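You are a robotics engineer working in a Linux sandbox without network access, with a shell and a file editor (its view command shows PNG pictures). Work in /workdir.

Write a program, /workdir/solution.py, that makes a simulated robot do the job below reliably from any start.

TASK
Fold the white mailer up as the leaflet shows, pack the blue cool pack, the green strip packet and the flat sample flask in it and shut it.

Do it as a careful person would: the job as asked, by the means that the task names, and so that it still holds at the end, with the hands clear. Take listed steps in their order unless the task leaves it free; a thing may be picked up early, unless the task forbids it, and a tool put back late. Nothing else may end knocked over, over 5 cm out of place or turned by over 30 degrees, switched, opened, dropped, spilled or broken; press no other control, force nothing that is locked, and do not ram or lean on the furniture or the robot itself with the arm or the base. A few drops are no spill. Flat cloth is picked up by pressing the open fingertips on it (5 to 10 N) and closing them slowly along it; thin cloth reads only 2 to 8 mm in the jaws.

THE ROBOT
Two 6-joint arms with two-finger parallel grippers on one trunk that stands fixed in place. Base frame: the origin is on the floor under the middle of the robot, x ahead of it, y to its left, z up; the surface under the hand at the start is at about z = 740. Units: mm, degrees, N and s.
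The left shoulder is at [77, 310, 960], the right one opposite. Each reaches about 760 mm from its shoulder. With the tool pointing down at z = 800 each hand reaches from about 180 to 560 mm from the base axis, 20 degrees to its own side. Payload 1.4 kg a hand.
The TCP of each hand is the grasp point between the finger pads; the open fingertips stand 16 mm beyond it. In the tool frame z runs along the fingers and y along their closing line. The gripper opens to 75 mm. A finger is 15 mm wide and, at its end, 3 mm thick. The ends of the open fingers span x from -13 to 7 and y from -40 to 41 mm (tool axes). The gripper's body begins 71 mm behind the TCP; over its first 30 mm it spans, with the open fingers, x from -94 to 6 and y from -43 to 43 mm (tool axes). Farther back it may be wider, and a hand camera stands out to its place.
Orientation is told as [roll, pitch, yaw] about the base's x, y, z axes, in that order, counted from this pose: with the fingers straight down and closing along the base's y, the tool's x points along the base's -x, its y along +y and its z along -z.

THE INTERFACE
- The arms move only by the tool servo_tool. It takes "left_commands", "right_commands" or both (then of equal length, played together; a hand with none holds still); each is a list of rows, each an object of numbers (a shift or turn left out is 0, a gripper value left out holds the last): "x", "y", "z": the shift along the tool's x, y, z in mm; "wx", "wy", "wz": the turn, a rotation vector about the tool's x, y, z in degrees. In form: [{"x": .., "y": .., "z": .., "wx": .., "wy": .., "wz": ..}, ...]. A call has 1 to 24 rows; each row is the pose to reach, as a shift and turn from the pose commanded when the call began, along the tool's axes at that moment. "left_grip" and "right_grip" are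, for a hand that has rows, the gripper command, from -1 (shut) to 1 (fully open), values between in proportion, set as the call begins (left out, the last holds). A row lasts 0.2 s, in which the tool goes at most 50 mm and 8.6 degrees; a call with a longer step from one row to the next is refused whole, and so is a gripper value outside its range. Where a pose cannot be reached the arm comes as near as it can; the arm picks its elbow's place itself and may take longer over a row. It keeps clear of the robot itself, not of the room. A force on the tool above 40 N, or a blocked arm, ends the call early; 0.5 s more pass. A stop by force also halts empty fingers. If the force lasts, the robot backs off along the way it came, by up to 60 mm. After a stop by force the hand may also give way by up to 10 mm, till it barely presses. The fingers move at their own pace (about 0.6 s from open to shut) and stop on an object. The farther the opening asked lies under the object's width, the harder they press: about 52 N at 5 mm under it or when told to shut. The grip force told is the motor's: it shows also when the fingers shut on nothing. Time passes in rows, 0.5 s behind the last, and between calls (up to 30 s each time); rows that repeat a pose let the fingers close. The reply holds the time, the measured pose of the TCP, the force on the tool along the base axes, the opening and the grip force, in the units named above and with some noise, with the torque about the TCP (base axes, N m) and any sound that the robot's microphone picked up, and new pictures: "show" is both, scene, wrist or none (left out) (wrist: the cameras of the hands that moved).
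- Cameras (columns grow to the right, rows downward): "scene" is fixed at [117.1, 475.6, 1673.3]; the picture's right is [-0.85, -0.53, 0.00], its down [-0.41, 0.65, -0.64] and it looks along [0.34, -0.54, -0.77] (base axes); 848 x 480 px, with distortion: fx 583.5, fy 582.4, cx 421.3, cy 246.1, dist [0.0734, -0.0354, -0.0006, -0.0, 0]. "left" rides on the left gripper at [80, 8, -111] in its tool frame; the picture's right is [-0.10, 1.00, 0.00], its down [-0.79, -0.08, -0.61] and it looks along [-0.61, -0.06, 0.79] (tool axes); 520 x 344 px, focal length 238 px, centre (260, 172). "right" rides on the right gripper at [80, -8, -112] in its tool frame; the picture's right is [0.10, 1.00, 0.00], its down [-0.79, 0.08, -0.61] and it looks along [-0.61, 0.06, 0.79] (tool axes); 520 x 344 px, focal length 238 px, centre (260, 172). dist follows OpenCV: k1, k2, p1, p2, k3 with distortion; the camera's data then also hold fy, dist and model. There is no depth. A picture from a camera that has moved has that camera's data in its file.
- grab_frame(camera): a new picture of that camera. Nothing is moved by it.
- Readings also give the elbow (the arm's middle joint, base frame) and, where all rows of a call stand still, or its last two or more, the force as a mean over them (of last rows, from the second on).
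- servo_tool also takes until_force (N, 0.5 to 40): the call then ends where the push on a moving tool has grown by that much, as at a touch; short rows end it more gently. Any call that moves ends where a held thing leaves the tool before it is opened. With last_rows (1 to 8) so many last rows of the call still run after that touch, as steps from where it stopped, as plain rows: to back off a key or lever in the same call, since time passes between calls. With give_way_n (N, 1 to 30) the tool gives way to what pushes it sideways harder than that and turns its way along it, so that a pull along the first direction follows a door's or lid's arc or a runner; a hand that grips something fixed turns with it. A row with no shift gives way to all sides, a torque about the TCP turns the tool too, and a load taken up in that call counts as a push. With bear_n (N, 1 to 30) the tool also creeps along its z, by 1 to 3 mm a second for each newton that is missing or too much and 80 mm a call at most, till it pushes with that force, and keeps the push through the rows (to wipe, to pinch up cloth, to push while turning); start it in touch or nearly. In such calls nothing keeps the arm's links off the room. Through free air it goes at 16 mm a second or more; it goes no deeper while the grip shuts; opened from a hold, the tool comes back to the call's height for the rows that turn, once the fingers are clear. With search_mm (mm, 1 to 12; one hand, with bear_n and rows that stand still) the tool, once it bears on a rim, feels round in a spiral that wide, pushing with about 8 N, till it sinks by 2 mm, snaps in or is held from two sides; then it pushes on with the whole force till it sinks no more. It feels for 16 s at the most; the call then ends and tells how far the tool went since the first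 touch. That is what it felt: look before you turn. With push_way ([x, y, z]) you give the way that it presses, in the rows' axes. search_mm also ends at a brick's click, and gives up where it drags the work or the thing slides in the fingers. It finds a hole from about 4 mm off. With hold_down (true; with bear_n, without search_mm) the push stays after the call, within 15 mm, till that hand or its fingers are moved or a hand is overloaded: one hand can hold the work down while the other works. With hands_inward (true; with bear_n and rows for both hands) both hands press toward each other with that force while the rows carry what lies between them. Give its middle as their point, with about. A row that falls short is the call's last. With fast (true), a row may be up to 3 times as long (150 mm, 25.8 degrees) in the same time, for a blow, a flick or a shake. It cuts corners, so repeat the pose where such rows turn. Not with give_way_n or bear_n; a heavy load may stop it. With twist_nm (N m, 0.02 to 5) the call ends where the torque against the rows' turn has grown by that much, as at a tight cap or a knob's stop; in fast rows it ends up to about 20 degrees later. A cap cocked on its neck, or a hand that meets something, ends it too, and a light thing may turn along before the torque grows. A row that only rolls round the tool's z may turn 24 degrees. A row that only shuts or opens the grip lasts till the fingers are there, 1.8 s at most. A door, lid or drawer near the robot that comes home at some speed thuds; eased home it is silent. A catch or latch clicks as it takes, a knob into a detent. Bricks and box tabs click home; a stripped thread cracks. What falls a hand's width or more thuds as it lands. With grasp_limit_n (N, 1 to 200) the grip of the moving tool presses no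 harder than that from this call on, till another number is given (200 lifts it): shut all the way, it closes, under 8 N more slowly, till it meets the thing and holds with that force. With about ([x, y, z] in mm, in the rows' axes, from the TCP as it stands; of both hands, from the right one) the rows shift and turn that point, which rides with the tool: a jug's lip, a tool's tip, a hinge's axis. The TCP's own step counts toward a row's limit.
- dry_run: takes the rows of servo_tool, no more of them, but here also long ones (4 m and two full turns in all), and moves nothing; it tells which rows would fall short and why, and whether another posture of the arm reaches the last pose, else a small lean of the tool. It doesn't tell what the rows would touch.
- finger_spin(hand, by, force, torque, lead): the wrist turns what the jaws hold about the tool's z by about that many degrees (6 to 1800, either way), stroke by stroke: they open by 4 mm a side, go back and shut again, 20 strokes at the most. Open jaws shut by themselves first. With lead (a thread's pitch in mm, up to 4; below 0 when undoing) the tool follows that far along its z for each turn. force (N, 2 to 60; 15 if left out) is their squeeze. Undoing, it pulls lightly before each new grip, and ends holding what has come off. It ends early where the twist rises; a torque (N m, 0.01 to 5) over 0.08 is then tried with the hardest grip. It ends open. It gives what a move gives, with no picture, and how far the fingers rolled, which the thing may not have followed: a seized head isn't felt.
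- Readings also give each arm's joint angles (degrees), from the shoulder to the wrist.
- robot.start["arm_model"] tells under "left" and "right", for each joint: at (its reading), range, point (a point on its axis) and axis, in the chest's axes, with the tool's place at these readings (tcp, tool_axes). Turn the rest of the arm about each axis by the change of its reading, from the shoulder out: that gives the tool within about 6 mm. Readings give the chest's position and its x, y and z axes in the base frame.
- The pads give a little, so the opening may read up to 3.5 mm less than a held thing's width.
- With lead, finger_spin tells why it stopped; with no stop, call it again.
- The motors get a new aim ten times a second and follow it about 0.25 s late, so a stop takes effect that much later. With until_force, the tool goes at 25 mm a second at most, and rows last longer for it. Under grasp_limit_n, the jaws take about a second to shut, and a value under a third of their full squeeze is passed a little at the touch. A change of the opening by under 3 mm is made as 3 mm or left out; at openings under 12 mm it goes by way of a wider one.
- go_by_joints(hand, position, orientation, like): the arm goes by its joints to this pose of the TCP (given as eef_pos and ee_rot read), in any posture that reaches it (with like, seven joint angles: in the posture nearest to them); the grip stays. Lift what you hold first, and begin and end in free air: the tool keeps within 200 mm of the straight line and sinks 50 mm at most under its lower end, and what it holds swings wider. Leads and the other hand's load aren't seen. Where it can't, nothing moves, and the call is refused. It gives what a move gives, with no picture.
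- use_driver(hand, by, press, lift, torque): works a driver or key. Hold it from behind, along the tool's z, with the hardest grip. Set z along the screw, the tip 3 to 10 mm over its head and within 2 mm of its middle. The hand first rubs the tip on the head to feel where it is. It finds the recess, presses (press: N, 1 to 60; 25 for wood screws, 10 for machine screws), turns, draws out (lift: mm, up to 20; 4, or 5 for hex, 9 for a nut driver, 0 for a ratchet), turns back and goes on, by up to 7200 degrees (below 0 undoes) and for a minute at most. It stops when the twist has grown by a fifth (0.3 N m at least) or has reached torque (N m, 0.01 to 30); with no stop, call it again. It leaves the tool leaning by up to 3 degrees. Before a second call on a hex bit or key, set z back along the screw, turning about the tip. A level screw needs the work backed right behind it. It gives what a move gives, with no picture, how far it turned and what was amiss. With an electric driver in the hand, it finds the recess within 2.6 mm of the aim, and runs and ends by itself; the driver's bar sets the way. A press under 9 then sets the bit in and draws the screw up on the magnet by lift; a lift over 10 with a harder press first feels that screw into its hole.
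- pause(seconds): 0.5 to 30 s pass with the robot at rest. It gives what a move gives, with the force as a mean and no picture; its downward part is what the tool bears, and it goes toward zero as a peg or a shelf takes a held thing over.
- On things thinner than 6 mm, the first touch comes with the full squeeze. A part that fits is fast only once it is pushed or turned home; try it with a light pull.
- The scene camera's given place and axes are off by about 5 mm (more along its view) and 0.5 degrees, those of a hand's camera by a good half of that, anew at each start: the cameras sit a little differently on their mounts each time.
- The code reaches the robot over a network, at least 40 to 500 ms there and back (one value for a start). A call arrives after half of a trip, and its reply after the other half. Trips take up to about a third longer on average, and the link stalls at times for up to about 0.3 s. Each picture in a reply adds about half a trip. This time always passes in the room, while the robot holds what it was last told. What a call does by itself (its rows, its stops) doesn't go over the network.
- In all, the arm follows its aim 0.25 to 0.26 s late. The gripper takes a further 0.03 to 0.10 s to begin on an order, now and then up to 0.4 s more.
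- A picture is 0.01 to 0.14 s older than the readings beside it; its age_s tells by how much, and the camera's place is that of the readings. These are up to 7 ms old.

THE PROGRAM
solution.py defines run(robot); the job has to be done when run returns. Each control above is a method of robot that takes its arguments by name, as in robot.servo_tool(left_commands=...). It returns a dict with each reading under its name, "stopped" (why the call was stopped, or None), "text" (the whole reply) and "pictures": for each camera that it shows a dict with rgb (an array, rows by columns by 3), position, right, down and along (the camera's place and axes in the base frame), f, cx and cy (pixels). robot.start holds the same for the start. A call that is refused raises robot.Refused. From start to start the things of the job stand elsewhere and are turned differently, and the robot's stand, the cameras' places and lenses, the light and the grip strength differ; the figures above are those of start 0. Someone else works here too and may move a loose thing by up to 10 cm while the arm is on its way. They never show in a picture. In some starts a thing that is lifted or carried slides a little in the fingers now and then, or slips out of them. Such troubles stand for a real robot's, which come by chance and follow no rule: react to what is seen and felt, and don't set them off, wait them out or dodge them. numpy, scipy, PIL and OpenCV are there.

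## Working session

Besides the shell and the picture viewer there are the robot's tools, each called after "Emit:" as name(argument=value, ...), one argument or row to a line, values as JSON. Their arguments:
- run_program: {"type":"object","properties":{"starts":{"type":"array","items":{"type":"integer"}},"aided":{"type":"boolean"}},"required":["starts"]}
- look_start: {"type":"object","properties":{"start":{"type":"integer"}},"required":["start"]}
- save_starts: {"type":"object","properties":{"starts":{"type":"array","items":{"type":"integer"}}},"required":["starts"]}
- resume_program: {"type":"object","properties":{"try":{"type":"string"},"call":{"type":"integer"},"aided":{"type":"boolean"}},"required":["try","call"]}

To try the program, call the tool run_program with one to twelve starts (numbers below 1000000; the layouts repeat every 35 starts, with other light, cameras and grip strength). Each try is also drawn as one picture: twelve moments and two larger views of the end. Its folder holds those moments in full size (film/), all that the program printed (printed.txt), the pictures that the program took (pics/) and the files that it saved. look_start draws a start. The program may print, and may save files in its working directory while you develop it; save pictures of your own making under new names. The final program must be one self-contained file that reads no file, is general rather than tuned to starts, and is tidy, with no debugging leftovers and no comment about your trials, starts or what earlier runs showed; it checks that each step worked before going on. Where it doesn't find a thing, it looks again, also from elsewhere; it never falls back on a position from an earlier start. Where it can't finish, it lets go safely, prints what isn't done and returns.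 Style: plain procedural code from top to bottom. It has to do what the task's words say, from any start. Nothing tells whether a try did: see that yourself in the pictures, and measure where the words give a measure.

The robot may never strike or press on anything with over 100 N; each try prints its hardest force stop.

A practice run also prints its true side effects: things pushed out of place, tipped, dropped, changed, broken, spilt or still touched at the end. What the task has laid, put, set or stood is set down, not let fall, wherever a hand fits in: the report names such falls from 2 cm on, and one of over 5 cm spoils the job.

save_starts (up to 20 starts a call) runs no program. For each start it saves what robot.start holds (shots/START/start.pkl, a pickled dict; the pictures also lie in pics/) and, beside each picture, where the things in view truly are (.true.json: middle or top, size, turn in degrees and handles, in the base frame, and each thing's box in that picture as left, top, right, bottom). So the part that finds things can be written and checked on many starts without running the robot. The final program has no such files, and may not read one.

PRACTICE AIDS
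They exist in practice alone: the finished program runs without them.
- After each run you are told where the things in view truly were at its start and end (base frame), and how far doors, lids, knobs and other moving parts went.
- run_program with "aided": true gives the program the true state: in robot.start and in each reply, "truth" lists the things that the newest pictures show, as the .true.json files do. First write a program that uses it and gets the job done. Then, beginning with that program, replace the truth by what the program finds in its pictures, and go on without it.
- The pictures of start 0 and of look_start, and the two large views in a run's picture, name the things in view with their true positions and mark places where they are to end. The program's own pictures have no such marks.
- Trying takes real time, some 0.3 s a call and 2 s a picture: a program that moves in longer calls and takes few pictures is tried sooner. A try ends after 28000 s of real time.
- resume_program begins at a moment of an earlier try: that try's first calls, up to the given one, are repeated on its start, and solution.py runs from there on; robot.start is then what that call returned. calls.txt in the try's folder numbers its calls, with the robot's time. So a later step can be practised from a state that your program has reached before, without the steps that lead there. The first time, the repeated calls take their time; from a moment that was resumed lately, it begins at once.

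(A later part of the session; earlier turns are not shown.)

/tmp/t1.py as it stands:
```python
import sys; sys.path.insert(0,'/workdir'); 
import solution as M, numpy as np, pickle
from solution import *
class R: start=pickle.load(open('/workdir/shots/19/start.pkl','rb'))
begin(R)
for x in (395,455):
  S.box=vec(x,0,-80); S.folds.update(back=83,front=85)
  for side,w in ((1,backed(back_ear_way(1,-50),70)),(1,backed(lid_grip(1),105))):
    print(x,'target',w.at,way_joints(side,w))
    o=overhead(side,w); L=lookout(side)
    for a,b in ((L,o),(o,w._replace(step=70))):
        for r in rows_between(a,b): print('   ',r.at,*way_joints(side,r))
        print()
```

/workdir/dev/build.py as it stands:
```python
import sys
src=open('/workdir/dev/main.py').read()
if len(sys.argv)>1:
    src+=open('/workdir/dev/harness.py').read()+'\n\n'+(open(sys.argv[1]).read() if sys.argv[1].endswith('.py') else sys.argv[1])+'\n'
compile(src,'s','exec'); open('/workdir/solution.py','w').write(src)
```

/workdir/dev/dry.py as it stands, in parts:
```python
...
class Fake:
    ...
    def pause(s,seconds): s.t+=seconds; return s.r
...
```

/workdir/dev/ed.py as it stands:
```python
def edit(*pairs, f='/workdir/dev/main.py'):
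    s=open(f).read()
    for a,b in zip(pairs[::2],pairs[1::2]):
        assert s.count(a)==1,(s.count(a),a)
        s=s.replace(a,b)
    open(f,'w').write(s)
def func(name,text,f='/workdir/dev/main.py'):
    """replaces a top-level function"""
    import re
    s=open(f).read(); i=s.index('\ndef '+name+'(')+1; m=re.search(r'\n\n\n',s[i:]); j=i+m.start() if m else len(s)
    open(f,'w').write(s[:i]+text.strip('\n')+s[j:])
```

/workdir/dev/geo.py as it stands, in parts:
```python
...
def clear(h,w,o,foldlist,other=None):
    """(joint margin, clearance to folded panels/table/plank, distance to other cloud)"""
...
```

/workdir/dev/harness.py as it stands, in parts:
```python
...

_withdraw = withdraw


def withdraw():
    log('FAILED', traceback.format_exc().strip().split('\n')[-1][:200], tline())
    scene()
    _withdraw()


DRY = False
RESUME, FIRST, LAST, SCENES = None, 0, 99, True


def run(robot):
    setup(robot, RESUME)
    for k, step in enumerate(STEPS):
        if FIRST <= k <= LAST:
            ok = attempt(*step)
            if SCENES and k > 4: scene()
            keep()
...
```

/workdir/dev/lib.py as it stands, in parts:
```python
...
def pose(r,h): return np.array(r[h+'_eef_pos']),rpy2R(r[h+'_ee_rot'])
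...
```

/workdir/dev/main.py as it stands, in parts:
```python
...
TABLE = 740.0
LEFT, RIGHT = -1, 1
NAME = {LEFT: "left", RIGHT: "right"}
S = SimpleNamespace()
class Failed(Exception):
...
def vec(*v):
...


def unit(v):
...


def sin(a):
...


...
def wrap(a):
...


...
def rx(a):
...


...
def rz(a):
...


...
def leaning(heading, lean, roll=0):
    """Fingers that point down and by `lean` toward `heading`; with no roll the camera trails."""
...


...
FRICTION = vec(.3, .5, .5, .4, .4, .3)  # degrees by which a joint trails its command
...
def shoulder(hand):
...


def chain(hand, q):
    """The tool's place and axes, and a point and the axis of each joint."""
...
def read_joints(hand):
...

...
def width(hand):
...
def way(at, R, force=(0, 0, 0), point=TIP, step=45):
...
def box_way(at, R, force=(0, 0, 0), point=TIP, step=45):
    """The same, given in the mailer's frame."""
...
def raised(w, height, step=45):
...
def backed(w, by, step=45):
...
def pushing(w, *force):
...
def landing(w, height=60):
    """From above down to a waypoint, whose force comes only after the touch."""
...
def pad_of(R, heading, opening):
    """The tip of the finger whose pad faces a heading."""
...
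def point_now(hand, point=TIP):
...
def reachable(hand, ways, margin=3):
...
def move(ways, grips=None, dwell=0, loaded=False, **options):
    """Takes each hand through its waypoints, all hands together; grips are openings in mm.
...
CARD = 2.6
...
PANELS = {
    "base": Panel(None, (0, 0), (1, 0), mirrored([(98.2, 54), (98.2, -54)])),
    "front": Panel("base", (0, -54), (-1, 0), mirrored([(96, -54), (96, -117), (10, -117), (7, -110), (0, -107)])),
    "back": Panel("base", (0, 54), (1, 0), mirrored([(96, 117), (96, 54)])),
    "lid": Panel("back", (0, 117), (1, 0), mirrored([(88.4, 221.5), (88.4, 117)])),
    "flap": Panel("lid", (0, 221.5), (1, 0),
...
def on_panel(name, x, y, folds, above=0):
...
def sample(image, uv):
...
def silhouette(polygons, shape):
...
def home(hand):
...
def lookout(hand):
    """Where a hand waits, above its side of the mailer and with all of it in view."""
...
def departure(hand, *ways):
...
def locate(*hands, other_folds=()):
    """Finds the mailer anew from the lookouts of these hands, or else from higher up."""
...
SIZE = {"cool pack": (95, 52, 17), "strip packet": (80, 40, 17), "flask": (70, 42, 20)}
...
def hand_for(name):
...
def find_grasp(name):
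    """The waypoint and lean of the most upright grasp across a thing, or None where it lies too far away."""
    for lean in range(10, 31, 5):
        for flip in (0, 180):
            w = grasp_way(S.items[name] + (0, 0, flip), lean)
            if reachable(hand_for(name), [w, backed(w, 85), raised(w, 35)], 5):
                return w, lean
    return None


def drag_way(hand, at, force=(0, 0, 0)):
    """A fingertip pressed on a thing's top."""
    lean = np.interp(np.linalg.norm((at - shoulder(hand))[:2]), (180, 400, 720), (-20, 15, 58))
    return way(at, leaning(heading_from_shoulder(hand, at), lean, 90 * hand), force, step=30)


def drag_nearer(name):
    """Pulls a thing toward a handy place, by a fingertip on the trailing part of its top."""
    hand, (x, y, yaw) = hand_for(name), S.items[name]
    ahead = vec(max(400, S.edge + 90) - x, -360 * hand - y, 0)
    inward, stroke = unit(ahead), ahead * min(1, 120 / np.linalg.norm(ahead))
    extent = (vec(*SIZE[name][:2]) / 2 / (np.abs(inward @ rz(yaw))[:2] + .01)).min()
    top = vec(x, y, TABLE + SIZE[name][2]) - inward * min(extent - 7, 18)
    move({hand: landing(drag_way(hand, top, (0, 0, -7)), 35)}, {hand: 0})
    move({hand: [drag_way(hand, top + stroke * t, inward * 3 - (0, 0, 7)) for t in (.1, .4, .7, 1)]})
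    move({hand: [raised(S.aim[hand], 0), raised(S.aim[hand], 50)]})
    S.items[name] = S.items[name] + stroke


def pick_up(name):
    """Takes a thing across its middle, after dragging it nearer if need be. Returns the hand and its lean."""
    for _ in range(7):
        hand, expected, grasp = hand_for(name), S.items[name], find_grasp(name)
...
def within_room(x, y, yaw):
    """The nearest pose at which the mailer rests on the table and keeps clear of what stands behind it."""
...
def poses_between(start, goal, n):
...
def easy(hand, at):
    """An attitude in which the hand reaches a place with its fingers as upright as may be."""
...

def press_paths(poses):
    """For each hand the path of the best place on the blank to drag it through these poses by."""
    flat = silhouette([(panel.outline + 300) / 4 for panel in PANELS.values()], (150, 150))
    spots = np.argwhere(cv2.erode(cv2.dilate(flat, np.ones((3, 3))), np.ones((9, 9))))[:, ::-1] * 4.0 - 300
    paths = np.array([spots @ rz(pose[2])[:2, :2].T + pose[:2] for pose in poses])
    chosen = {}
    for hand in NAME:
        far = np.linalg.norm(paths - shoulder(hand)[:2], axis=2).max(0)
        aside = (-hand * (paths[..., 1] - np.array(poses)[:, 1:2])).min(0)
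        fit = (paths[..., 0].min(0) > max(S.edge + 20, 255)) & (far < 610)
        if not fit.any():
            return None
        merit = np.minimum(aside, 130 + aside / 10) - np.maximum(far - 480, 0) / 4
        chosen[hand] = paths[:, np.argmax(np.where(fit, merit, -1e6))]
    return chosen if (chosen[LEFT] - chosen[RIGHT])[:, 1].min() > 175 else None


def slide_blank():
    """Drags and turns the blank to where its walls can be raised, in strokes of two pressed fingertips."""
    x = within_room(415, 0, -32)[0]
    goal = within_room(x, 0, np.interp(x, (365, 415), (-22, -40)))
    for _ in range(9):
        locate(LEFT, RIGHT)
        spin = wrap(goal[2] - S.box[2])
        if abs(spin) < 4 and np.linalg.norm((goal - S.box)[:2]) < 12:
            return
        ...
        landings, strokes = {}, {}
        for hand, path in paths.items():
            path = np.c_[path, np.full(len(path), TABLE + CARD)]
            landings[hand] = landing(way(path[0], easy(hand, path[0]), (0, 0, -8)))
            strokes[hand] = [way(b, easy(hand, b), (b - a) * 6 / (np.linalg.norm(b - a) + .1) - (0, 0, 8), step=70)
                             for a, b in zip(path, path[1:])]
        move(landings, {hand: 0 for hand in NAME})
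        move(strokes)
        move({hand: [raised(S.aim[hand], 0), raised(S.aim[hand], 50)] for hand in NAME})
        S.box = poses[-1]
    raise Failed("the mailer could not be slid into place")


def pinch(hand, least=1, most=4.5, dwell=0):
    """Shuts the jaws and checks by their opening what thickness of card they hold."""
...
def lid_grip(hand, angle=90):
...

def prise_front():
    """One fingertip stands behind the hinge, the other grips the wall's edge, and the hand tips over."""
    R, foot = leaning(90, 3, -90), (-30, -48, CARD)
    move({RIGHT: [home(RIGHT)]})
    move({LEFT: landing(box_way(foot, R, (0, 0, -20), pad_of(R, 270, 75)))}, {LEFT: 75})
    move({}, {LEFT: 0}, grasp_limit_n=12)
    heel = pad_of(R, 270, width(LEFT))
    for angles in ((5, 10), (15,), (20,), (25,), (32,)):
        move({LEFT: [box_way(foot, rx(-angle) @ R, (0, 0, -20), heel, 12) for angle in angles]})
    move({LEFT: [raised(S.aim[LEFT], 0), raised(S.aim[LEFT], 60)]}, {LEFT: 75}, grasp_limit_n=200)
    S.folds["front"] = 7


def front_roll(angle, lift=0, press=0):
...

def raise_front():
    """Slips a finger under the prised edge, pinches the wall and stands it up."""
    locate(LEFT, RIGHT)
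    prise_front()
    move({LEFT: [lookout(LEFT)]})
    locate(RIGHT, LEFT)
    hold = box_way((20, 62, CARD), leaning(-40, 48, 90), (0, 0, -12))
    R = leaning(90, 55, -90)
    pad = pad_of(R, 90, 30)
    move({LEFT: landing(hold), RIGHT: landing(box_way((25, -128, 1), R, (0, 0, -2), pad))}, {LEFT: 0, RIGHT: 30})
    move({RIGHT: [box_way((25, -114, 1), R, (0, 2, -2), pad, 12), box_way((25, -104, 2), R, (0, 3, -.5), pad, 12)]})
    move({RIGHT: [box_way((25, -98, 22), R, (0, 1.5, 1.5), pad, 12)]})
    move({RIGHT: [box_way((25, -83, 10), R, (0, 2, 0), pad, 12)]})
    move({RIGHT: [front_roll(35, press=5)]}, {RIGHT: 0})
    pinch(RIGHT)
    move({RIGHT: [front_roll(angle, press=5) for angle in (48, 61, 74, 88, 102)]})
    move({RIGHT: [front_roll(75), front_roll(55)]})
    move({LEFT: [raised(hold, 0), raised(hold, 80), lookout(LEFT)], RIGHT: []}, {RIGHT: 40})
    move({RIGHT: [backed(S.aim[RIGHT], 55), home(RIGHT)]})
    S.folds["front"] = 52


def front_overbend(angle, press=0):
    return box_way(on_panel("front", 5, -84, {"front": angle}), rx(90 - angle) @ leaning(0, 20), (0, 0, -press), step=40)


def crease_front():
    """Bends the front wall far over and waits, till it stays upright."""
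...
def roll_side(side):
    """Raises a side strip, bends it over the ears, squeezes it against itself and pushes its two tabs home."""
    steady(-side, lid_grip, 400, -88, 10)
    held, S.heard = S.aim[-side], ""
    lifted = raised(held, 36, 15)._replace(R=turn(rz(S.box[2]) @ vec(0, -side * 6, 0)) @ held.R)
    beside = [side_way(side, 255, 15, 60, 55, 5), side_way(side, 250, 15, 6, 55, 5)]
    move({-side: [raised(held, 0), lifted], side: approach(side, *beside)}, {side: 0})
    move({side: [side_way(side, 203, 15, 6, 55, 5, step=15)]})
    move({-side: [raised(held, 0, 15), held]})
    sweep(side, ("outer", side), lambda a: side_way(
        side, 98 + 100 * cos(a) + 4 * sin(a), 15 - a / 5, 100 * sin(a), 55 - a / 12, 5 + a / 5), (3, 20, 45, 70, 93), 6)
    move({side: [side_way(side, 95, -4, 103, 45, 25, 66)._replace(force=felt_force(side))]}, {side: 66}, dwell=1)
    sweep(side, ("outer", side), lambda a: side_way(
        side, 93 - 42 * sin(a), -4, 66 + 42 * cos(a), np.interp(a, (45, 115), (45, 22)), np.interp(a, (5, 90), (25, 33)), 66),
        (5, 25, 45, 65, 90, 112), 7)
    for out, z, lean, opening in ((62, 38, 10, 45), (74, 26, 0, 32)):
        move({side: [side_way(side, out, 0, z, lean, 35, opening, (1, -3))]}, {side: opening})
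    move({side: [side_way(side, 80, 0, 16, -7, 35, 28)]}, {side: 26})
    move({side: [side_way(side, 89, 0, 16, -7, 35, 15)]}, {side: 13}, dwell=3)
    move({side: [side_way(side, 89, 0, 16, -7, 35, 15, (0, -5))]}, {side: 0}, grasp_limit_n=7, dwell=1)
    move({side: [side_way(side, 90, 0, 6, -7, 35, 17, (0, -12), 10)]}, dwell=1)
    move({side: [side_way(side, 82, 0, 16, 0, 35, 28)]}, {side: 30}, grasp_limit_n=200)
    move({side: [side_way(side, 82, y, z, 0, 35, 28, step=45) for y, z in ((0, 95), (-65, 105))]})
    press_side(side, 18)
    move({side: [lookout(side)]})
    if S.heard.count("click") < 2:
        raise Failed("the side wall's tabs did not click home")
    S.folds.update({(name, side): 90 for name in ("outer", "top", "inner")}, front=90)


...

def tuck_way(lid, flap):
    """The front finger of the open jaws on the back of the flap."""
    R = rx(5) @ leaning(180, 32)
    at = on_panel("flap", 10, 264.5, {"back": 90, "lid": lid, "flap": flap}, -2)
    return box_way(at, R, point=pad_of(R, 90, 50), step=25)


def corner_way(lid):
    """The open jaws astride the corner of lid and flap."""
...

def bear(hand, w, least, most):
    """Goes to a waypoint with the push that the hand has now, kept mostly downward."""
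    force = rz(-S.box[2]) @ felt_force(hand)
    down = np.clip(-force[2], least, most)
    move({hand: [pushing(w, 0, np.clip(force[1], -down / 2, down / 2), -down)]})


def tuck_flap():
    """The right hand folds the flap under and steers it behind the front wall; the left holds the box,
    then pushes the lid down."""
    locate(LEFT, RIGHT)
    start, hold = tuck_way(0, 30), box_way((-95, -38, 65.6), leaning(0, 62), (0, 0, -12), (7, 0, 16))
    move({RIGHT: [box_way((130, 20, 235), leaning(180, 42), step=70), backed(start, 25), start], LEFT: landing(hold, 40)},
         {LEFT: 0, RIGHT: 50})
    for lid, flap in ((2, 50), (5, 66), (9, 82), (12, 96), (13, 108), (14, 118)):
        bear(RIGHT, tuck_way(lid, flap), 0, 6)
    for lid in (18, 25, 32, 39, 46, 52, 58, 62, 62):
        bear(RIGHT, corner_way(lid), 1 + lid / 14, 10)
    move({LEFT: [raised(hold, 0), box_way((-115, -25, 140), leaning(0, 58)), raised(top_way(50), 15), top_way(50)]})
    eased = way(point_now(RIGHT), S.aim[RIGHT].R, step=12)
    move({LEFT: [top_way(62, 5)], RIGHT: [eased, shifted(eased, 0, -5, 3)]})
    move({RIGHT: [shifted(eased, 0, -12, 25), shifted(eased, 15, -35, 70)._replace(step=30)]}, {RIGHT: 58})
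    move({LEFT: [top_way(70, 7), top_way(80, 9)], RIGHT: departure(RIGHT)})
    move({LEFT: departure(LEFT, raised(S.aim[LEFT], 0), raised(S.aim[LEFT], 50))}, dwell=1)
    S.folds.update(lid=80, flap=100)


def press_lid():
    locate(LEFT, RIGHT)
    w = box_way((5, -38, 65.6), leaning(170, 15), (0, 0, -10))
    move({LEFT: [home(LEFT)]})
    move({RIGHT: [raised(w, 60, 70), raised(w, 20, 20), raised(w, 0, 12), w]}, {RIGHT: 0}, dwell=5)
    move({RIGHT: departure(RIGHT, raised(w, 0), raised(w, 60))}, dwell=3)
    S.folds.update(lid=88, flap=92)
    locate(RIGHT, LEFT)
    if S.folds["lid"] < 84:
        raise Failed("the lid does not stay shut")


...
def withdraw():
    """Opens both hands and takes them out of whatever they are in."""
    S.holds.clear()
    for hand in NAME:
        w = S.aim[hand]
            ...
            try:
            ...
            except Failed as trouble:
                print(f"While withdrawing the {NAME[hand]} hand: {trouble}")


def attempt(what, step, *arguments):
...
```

```bash
cd /workdir/dev; python - <<'EOF'
from ed import *
edit('''    for lean in range(10, 31, 5):
        for flip''','''    for lean in (10, 15, 20, 25, 30, 5, 0, -5, -10):
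        for flip''',
'''"""The waypoint and lean of the most upright grasp across a thing, or None where it lies too far away."""''',
'''"""The waypoint and lean of a grasp across a thing, or None where it lies out of reach."""''',
'''    """A fingertip pressed on a thing's top."""
    lean = np.interp(np.linalg.norm((at - shoulder(hand))[:2]), (180, 400, 720), (-20, 15, 58))''',
'''    lean = np.interp(np.linalg.norm((at - shoulder(hand))[:2]), (150, 400, 720), (-22, 15, 58))''')
func('drag_nearer','''
def drag_nearer(name):
    """Pulls a thing toward a handy place, by a fingertip hooked behind it or else pressed on its top."""
    hand, (x, y, yaw) = hand_for(name), S.items[name]
    ahead = vec(max(400, S.edge + 90) - x, -360 * hand - y, 0)
    inward = unit(ahead)
    extent = (vec(*SIZE[name][:2]) / 2 / (np.abs(inward @ rz(yaw))[:2] + .01)).min()
    start, force, stroke, lost = vec(x, y, TABLE + 5) - inward * (extent + 30), np.zeros(3), 125, 18
    if ahead[0] > 0 or not reachable(hand, [drag_way(hand, start)]):
        start = vec(x, y, TABLE + SIZE[name][2]) - inward * min(extent - 9, 20)
        force, stroke, lost = inward * 2.5 - (0, 0, 5), extent + 20, 15
    move({hand: landing(drag_way(hand, start, force * (0, 0, 1)), 40)}, {hand: 0})
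    move({hand: [drag_way(hand, start + inward * stroke * t, force) for t in (.1, .4, .7, 1)]})
    move({hand: [raised(S.aim[hand], 0), raised(S.aim[hand], 60)]})
    S.items[name] = S.items[name] + inward * (stroke - lost)
''')
func('press_paths','''
def press_paths(poses):
    """For each hand the path of the best place on the blank to drag it through these poses by.
    The fingertips slip, so the place has to be on the card also where the blank gets only part of the way."""
    flat = silhouette([(panel.outline + 300) / 4 for panel in PANELS.values()], (150, 150))
    inner = cv2.erode(cv2.dilate(flat, np.ones((3, 3))), np.ones((9, 9)))
    spots = np.argwhere(inner)[:, ::-1] * 4.0 - 300
    paths = np.array([spots @ rz(pose[2])[:2, :2].T + pose[:2] for pose in poses])
    short = poses[0] + .6 * vec(*(poses[-1] - poses[0])[:2], wrap(poses[-1][2] - poses[0][2]))
    slipped = (paths[-1] - short[:2]) @ rz(short[2])[:2, :2]
    stays = sample(inner, (slipped[None] + 300) / 4)[0] > 0
    chosen = {}
    for hand in NAME:
        far = np.linalg.norm(paths - shoulder(hand)[:2], axis=2).max(0)
        aside = (-hand * (paths[..., 1] - np.array(poses)[:, 1:2])).min(0)
        fit = stays & (paths[..., 0].min(0) > max(S.edge + 20, 255)) & (far < 610)
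        if not fit.any():
            return None
        merit = np.minimum(aside, 140 + aside / 10) - np.maximum(far - 480, 0) / 4
        chosen[hand] = paths[:, np.argmax(np.where(fit, merit, -1e6))]
    return chosen if (chosen[LEFT] - chosen[RIGHT])[:, 1].min() > 175 else None
''')
func('slide_blank','''
def plan_stroke(goal):
    """The poses and fingertip paths of the next stroke. Large turns are made well inside the table's edge."""
    spin = wrap(goal[2] - S.box[2]) * 1.3
    for most in (52, 42, 32, 20, 0):
        x = goal[0] + abs(spin) / 6 if abs(spin) <= most else max(goal[0], S.edge + 145)
        end = vec(x, goal[1], S.box[2] + np.clip(spin, -most, most))
        count = int(max(abs(end[2] - S.box[2]) / 5, np.linalg.norm((end - S.box)[:2]) / 18)) + 2
        poses = [S.box] + [within_room(*pose) for pose in poses_between(S.box, end, count)[1:]]
        paths = press_paths(poses)
        if paths:
            return poses, paths
    raise Failed("the mailer lies out of reach")


def slide_blank():
    """Drags and turns the blank to where its walls can be raised, in strokes of two pressed fingertips."""
    x = within_room(415, 0, -32)[0]
    goal = within_room(x, 0, np.interp(x, (365, 415), (-22, -40)))
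    for _ in range(12):
        locate(LEFT, RIGHT)
        if abs(wrap(goal[2] - S.box[2])) < 4 and np.linalg.norm((goal - S.box)[:2]) < 13:
            return
        poses, paths = plan_stroke(goal)
        landings, strokes = {}, {}
        for hand, path in paths.items():
            path = np.c_[path, np.full(len(path), TABLE + CARD)]
            landings[hand] = landing(way(path[0], easy(hand, path[0]), (0, 0, -10)))
            strokes[hand] = [way(b, easy(hand, b), (b - a) * 5.6 / (np.linalg.norm(b - a) + .1) - (0, 0, 10), step=70)
                             for a, b in zip(path, path[1:])]
        move(landings, {hand: 0 for hand in NAME})
        S.box = poses[len(poses) * 3 // 4]
        move(strokes)
        move({hand: [raised(S.aim[hand], 0), raised(S.aim[hand], 50), lookout(hand)] for hand in NAME}, {hand: 0 for hand in NAME})
    raise Failed("the mailer could not be slid into place")
''')
func('prise_front','''
def prise_front():
    """One fingertip stands behind the hinge, the other grips the wall's edge, and the hand tips over."""
    R, foot = leaning(90, 3, -90), (-30, -48, CARD)
    move({LEFT: landing(box_way(foot, R, (0, 0, -18), pad_of(R, 270, 75)))}, {LEFT: 75})
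    move({}, {LEFT: 0}, grasp_limit_n=12)
    heel = pad_of(R, 270, width(LEFT))
    for angles in ((5, 10), (15,), (20,), (25,), (31,)):
        move({LEFT: [box_way(foot, rx(-angle) @ R, (0, 0, -18), heel, 12) for angle in angles]})
    move({LEFT: [raised(S.aim[LEFT], 0), raised(S.aim[LEFT], 60)]}, {LEFT: 75}, grasp_limit_n=200)
    S.folds["front"] += 7
''')
func('raise_front','''
def raise_front():
    """Prises the wall's edge off the table, slips a finger under it, pinches the wall and stands it up."""
    for _ in range(4):
        locate(LEFT, RIGHT)
        if S.folds["front"] > 13:
            break
        move({RIGHT: [home(RIGHT)]})
        for _ in range(1 if S.folds["front"] > 4 else 2):
            prise_front()
    else:
        raise Failed("the front wall's edge does not come up")
    hold = box_way((20, 62, CARD), leaning(-40, 48, 90), (0, 0, -12))
    R, z = leaning(90, 55, -90), max(7, 63 * sin(S.folds["front"]) - 12)
    pad = pad_of(R, 90, 36)
    move({LEFT: landing(hold), RIGHT: landing(box_way((25, -132, z), R, point=pad))}, {LEFT: 0, RIGHT: 36})
    move({RIGHT: [box_way((25, -104, z), R, (0, 1, 0), pad, 12), box_way((25, -98, 22), R, (0, 1.5, 1.5), pad, 12)]})
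    move({RIGHT: [box_way((25, -83, 10), R, (0, 2, 0), pad, 12)]})
    S.folds["front"] = 25
    move({RIGHT: [front_roll(35, press=5)]}, {RIGHT: 0})
    pinch(RIGHT)
    move({RIGHT: [front_roll(angle, press=5) for angle in (48, 61, 74, 88, 102)]})
    S.folds["front"] = 52
    move({RIGHT: [front_roll(75), front_roll(55)]})
    move({LEFT: [raised(hold, 0), raised(hold, 80), lookout(LEFT)], RIGHT: []}, {RIGHT: 40})
    move({RIGHT: [backed(S.aim[RIGHT], 55), home(RIGHT)]})
''')
edit('''    held, S.heard = S.aim[-side], ""
''','''    held, S.heard = S.aim[-side], ""
    upright = pushing(lid_grip(-side, 92), 0, -1.5, -10)
''','''    move({-side: [raised(held, 0, 15), held]})
''','''    move({-side: [raised(held, 0, 15), held, upright]})
''')
func('tuck_way','''
def tuck_way(lid, flap, tilt):
    """The front finger of the open jaws on the back of the flap."""
    R = rx(tilt) @ leaning(180, 32)
    at = on_panel("flap", 10, 264.5, {"back": 90, "lid": lid, "flap": flap}, -2)
    return box_way(at, R, point=pad_of(R, 90, 50), step=25)
''')
func('top_way','''
def shutting_way(y, z, tilt, opening):
    """The rear finger of the open jaws on top of the lid."""
    R = rx(tilt) @ leaning(180, 32)
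    return box_way((10, y, z), R, point=pad_of(R, -90, opening), step=15)
''')
func('tuck_flap','''
def tuck_flap():
    """While the left hand holds the box down, the right folds the flap under and steers it behind the front wall."""
    locate(LEFT, RIGHT, other_folds=LID_STATES)
    lid, flap = S.folds["lid"], S.folds["flap"]
    tilt = min(lid + 5, 37)
    start, hold = tuck_way(lid, flap - 18, tilt), box_way((-93, -38, 65.6), leaning(0, 62), (0, 0, -14), (7, 0, 16))
    move({RIGHT: [box_way((130, 20, 235), leaning(180, 42), step=70), backed(start, 25), start], LEFT: landing(hold, 40)},
         {LEFT: 0, RIGHT: 50})
    for more, angle in ((2, 50), (5, 66), (9, 82), (12, 96), (13, 108), (14, 118)):
        if angle > flap - 5:
            bear(RIGHT, tuck_way(lid + more * (1 - lid / 90), angle, tilt), 0, 6)
    for angle in (18, 25, 32, 39, 46, 52, 58, 64, 70):
        if angle > lid * .85 + 15:
            bear(RIGHT, corner_way(angle), 1 + angle / 14, 12)
    for y, z, tilt in ((0, 83, 31), (2, 77, 24), (4, 72, 17)):
        bear(RIGHT, shutting_way(y, z, tilt, 50), 7, 13)
    bear(RIGHT, shutting_way(4, 70, 8, 75), 8, 13, {RIGHT: 75})
    for y, z, tilt in ((2, 65, 0), (0, 60, -8), (0, 60, -8)):
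        bear(RIGHT, shutting_way(y, z, tilt, 75), 9, 14)
    S.folds.update(lid=82, flap=100)
    move({RIGHT: departure(RIGHT, raised(S.aim[RIGHT], 6, 15), raised(S.aim[RIGHT], 60))})
    move({LEFT: departure(LEFT, raised(hold, 0), raised(hold, 50))}, dwell=1)
    locate(LEFT, RIGHT, other_folds=LID_STATES)
    if S.folds["lid"] < 65:
        raise Failed("the flap did not go in")
''')
edit('''def bear(hand, w, least, most):''','''def bear(hand, w, least, most, grips=None):''',
'''np.clip(force[1], -down / 2, down / 2), -down)]})''','''np.clip(force[1], -down / 2, down / 2), -down)]}, grips)''',
'''def tuck_way(lid, flap, tilt):''','''LID_STATES = ({"lid": 15, "flap": 60}, {"lid": 45, "flap": 60}, {"lid": 85, "flap": 95})


def tuck_way(lid, flap, tilt):''',
'''def press_lid():
    locate(LEFT, RIGHT)
''','''def press_lid():
''','''    locate(RIGHT, LEFT)
    if S.folds["lid"] < 84:''','''    locate(RIGHT, LEFT, other_folds=LID_STATES)
    if S.folds["lid"] < 84:''')
edit('''                print(f"While withdrawing the {NAME[hand]} hand: {trouble}")
''','''                print(f"While withdrawing the {NAME[hand]} hand: {trouble}")
        S.robot.pause(seconds=.5)
''') if 0 else None
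func('withdraw','''
def withdraw():
    """Opens both hands and takes them out of whatever they are in. A stop leaves in doubt what the arms were
    last told, so that is taken afresh from where they come to rest."""
    S.holds.clear()
    for hand in NAME:
        w = S.aim[hand]
        low = point_now(hand)[2] < TABLE + 215
        for ways, grips in (([raised(w, 0)] * 2, {hand: max(width(hand) + 10, 35)}),
                            ([backed(w, 90 * low)], {}), (departure(hand, backed(w, 90 * low))[1:], {})):
            try:
                move({hand: ways}, grips, dwell=1, grasp_limit_n=200)
            except Failed as trouble:
                print(f"While withdrawing the {NAME[hand]} hand: {trouble}")
        S.command[hand] = chain(hand, read_joints(hand) + FRICTION * S.drift[hand])[:2]
''')
EOF
python build.py "LAST=99"; for a in "27 230 720" "3 140 605" "19 365 860" "7 350 850" "25 160 640" "26 150 640" "20 340 840" "15 170 660"; do python dry.py $a; grep -E "FAILED|GAVE" /tmp/dry_start${a%% *}/log.txt | cut -c1-150; done 2>&1 | cut -c1-200
```

```text
27 sim time 542 calls 383 
crease_front:1179 (8) {'left': (2, 6, array([ 67,  59,  56,  68, 124,  37]))} 
3 sim time 552 calls 389 
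19 sim time 578 calls 405 
7 sim time 579 calls 403 
25 sim time 541 calls 383 
slide_blank:1057 (12)  gap (13, 5, 'wrist')
26 sim time 572 calls 401 
pick_up:902 (13) {'right': (1, 10, array([ -9,  55,  56,  70,  92, 117]))} 
20 sim time 583 calls 406 
15 sim time 561 calls 395 
```

```bash
cd /workdir/dev; python - <<'EOF'
from ed import *
edit('''    for y, z, tilt in ((0, 83, 31), (2, 77, 24), (4, 72, 17)):
        bear(RIGHT, shutting_way(y, z, tilt, 50), 7, 13)
    bear(RIGHT, shutting_way(4, 70, 8, 75), 8, 13, {RIGHT: 75})
    for y, z, tilt in ((2, 65, 0), (0, 60, -8), (0, 60, -8)):
        bear(RIGHT, shutting_way(y, z, tilt, 75), 9, 14)
''','''    for y, z, tilt in ((-2, 82, 29), (-1, 79, 20), (-1, 77, 11), (-1, 76, 3)):
        bear(RIGHT, shutting_way(y, z, tilt, 50), 7, 13)
    bear(RIGHT, shutting_way(-1, 75, 1, 75), 8, 13, {RIGHT: 75})
    for y, z, tilt in ((-2, 68, -3), (-3, 61, -8), (-3, 61, -8)):
        bear(RIGHT, shutting_way(y, z, tilt, 75), 9, 14)
''','''raised(S.aim[hand], 50), lookout(hand)] for hand in NAME}, {hand: 0 for hand in NAME})''','''raised(S.aim[hand], 50)] for hand in NAME})''')
EOF
python build.py "LAST=99"; python dry.py 27 230 720 v | tail -12 | cut -c1-250
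```

```text
roll_side:1305 (4)   r:f/front=6@1-4 r:f/Rfrontear=8@1-4
roll_side:1307 (5)   r:f/front=3@1-5 r:f/Rfrontear=0@1-5 r:f/Rbackear=0@1-5 r:b/front=2@2-5
press_side:1282 (15)   r:f/Rfrontear=5@10-15
press_side:1283 (5)   r:f/Rfrontear=6@1-2
set_down:921 (19)   l:f/lid=9@19-19 l:f/front=3@19-19
set_down:921 (20)   l:f/Lwing=7@7-7
tuck_flap:1389 (9)   l:f/Lwing=9@4-4 l:f/Louter=2@6-9 l:f/Ltop=0@6-9 l:f/Linner=1@6-9
tuck_flap:1403 (9)   r:f/lid=0@1-3
tuck_flap:1404 (8)   l:f/lid=0@1-1 l:f/Lfrontear=5@1-1 l:f/Louter=2@1-1 l:f/Ltop=0@1-1 l:f/Linner=1@1-1 l:f/Lwing=0@1-1 l:f/flap=9@1-1
press_lid:1413 (13)   r:f/lid=0@6-13
press_lid:1414 (10)   r:f/lid=0@1-1 r:f/flap=3@1-1
27 sim time 543 calls 384 
```

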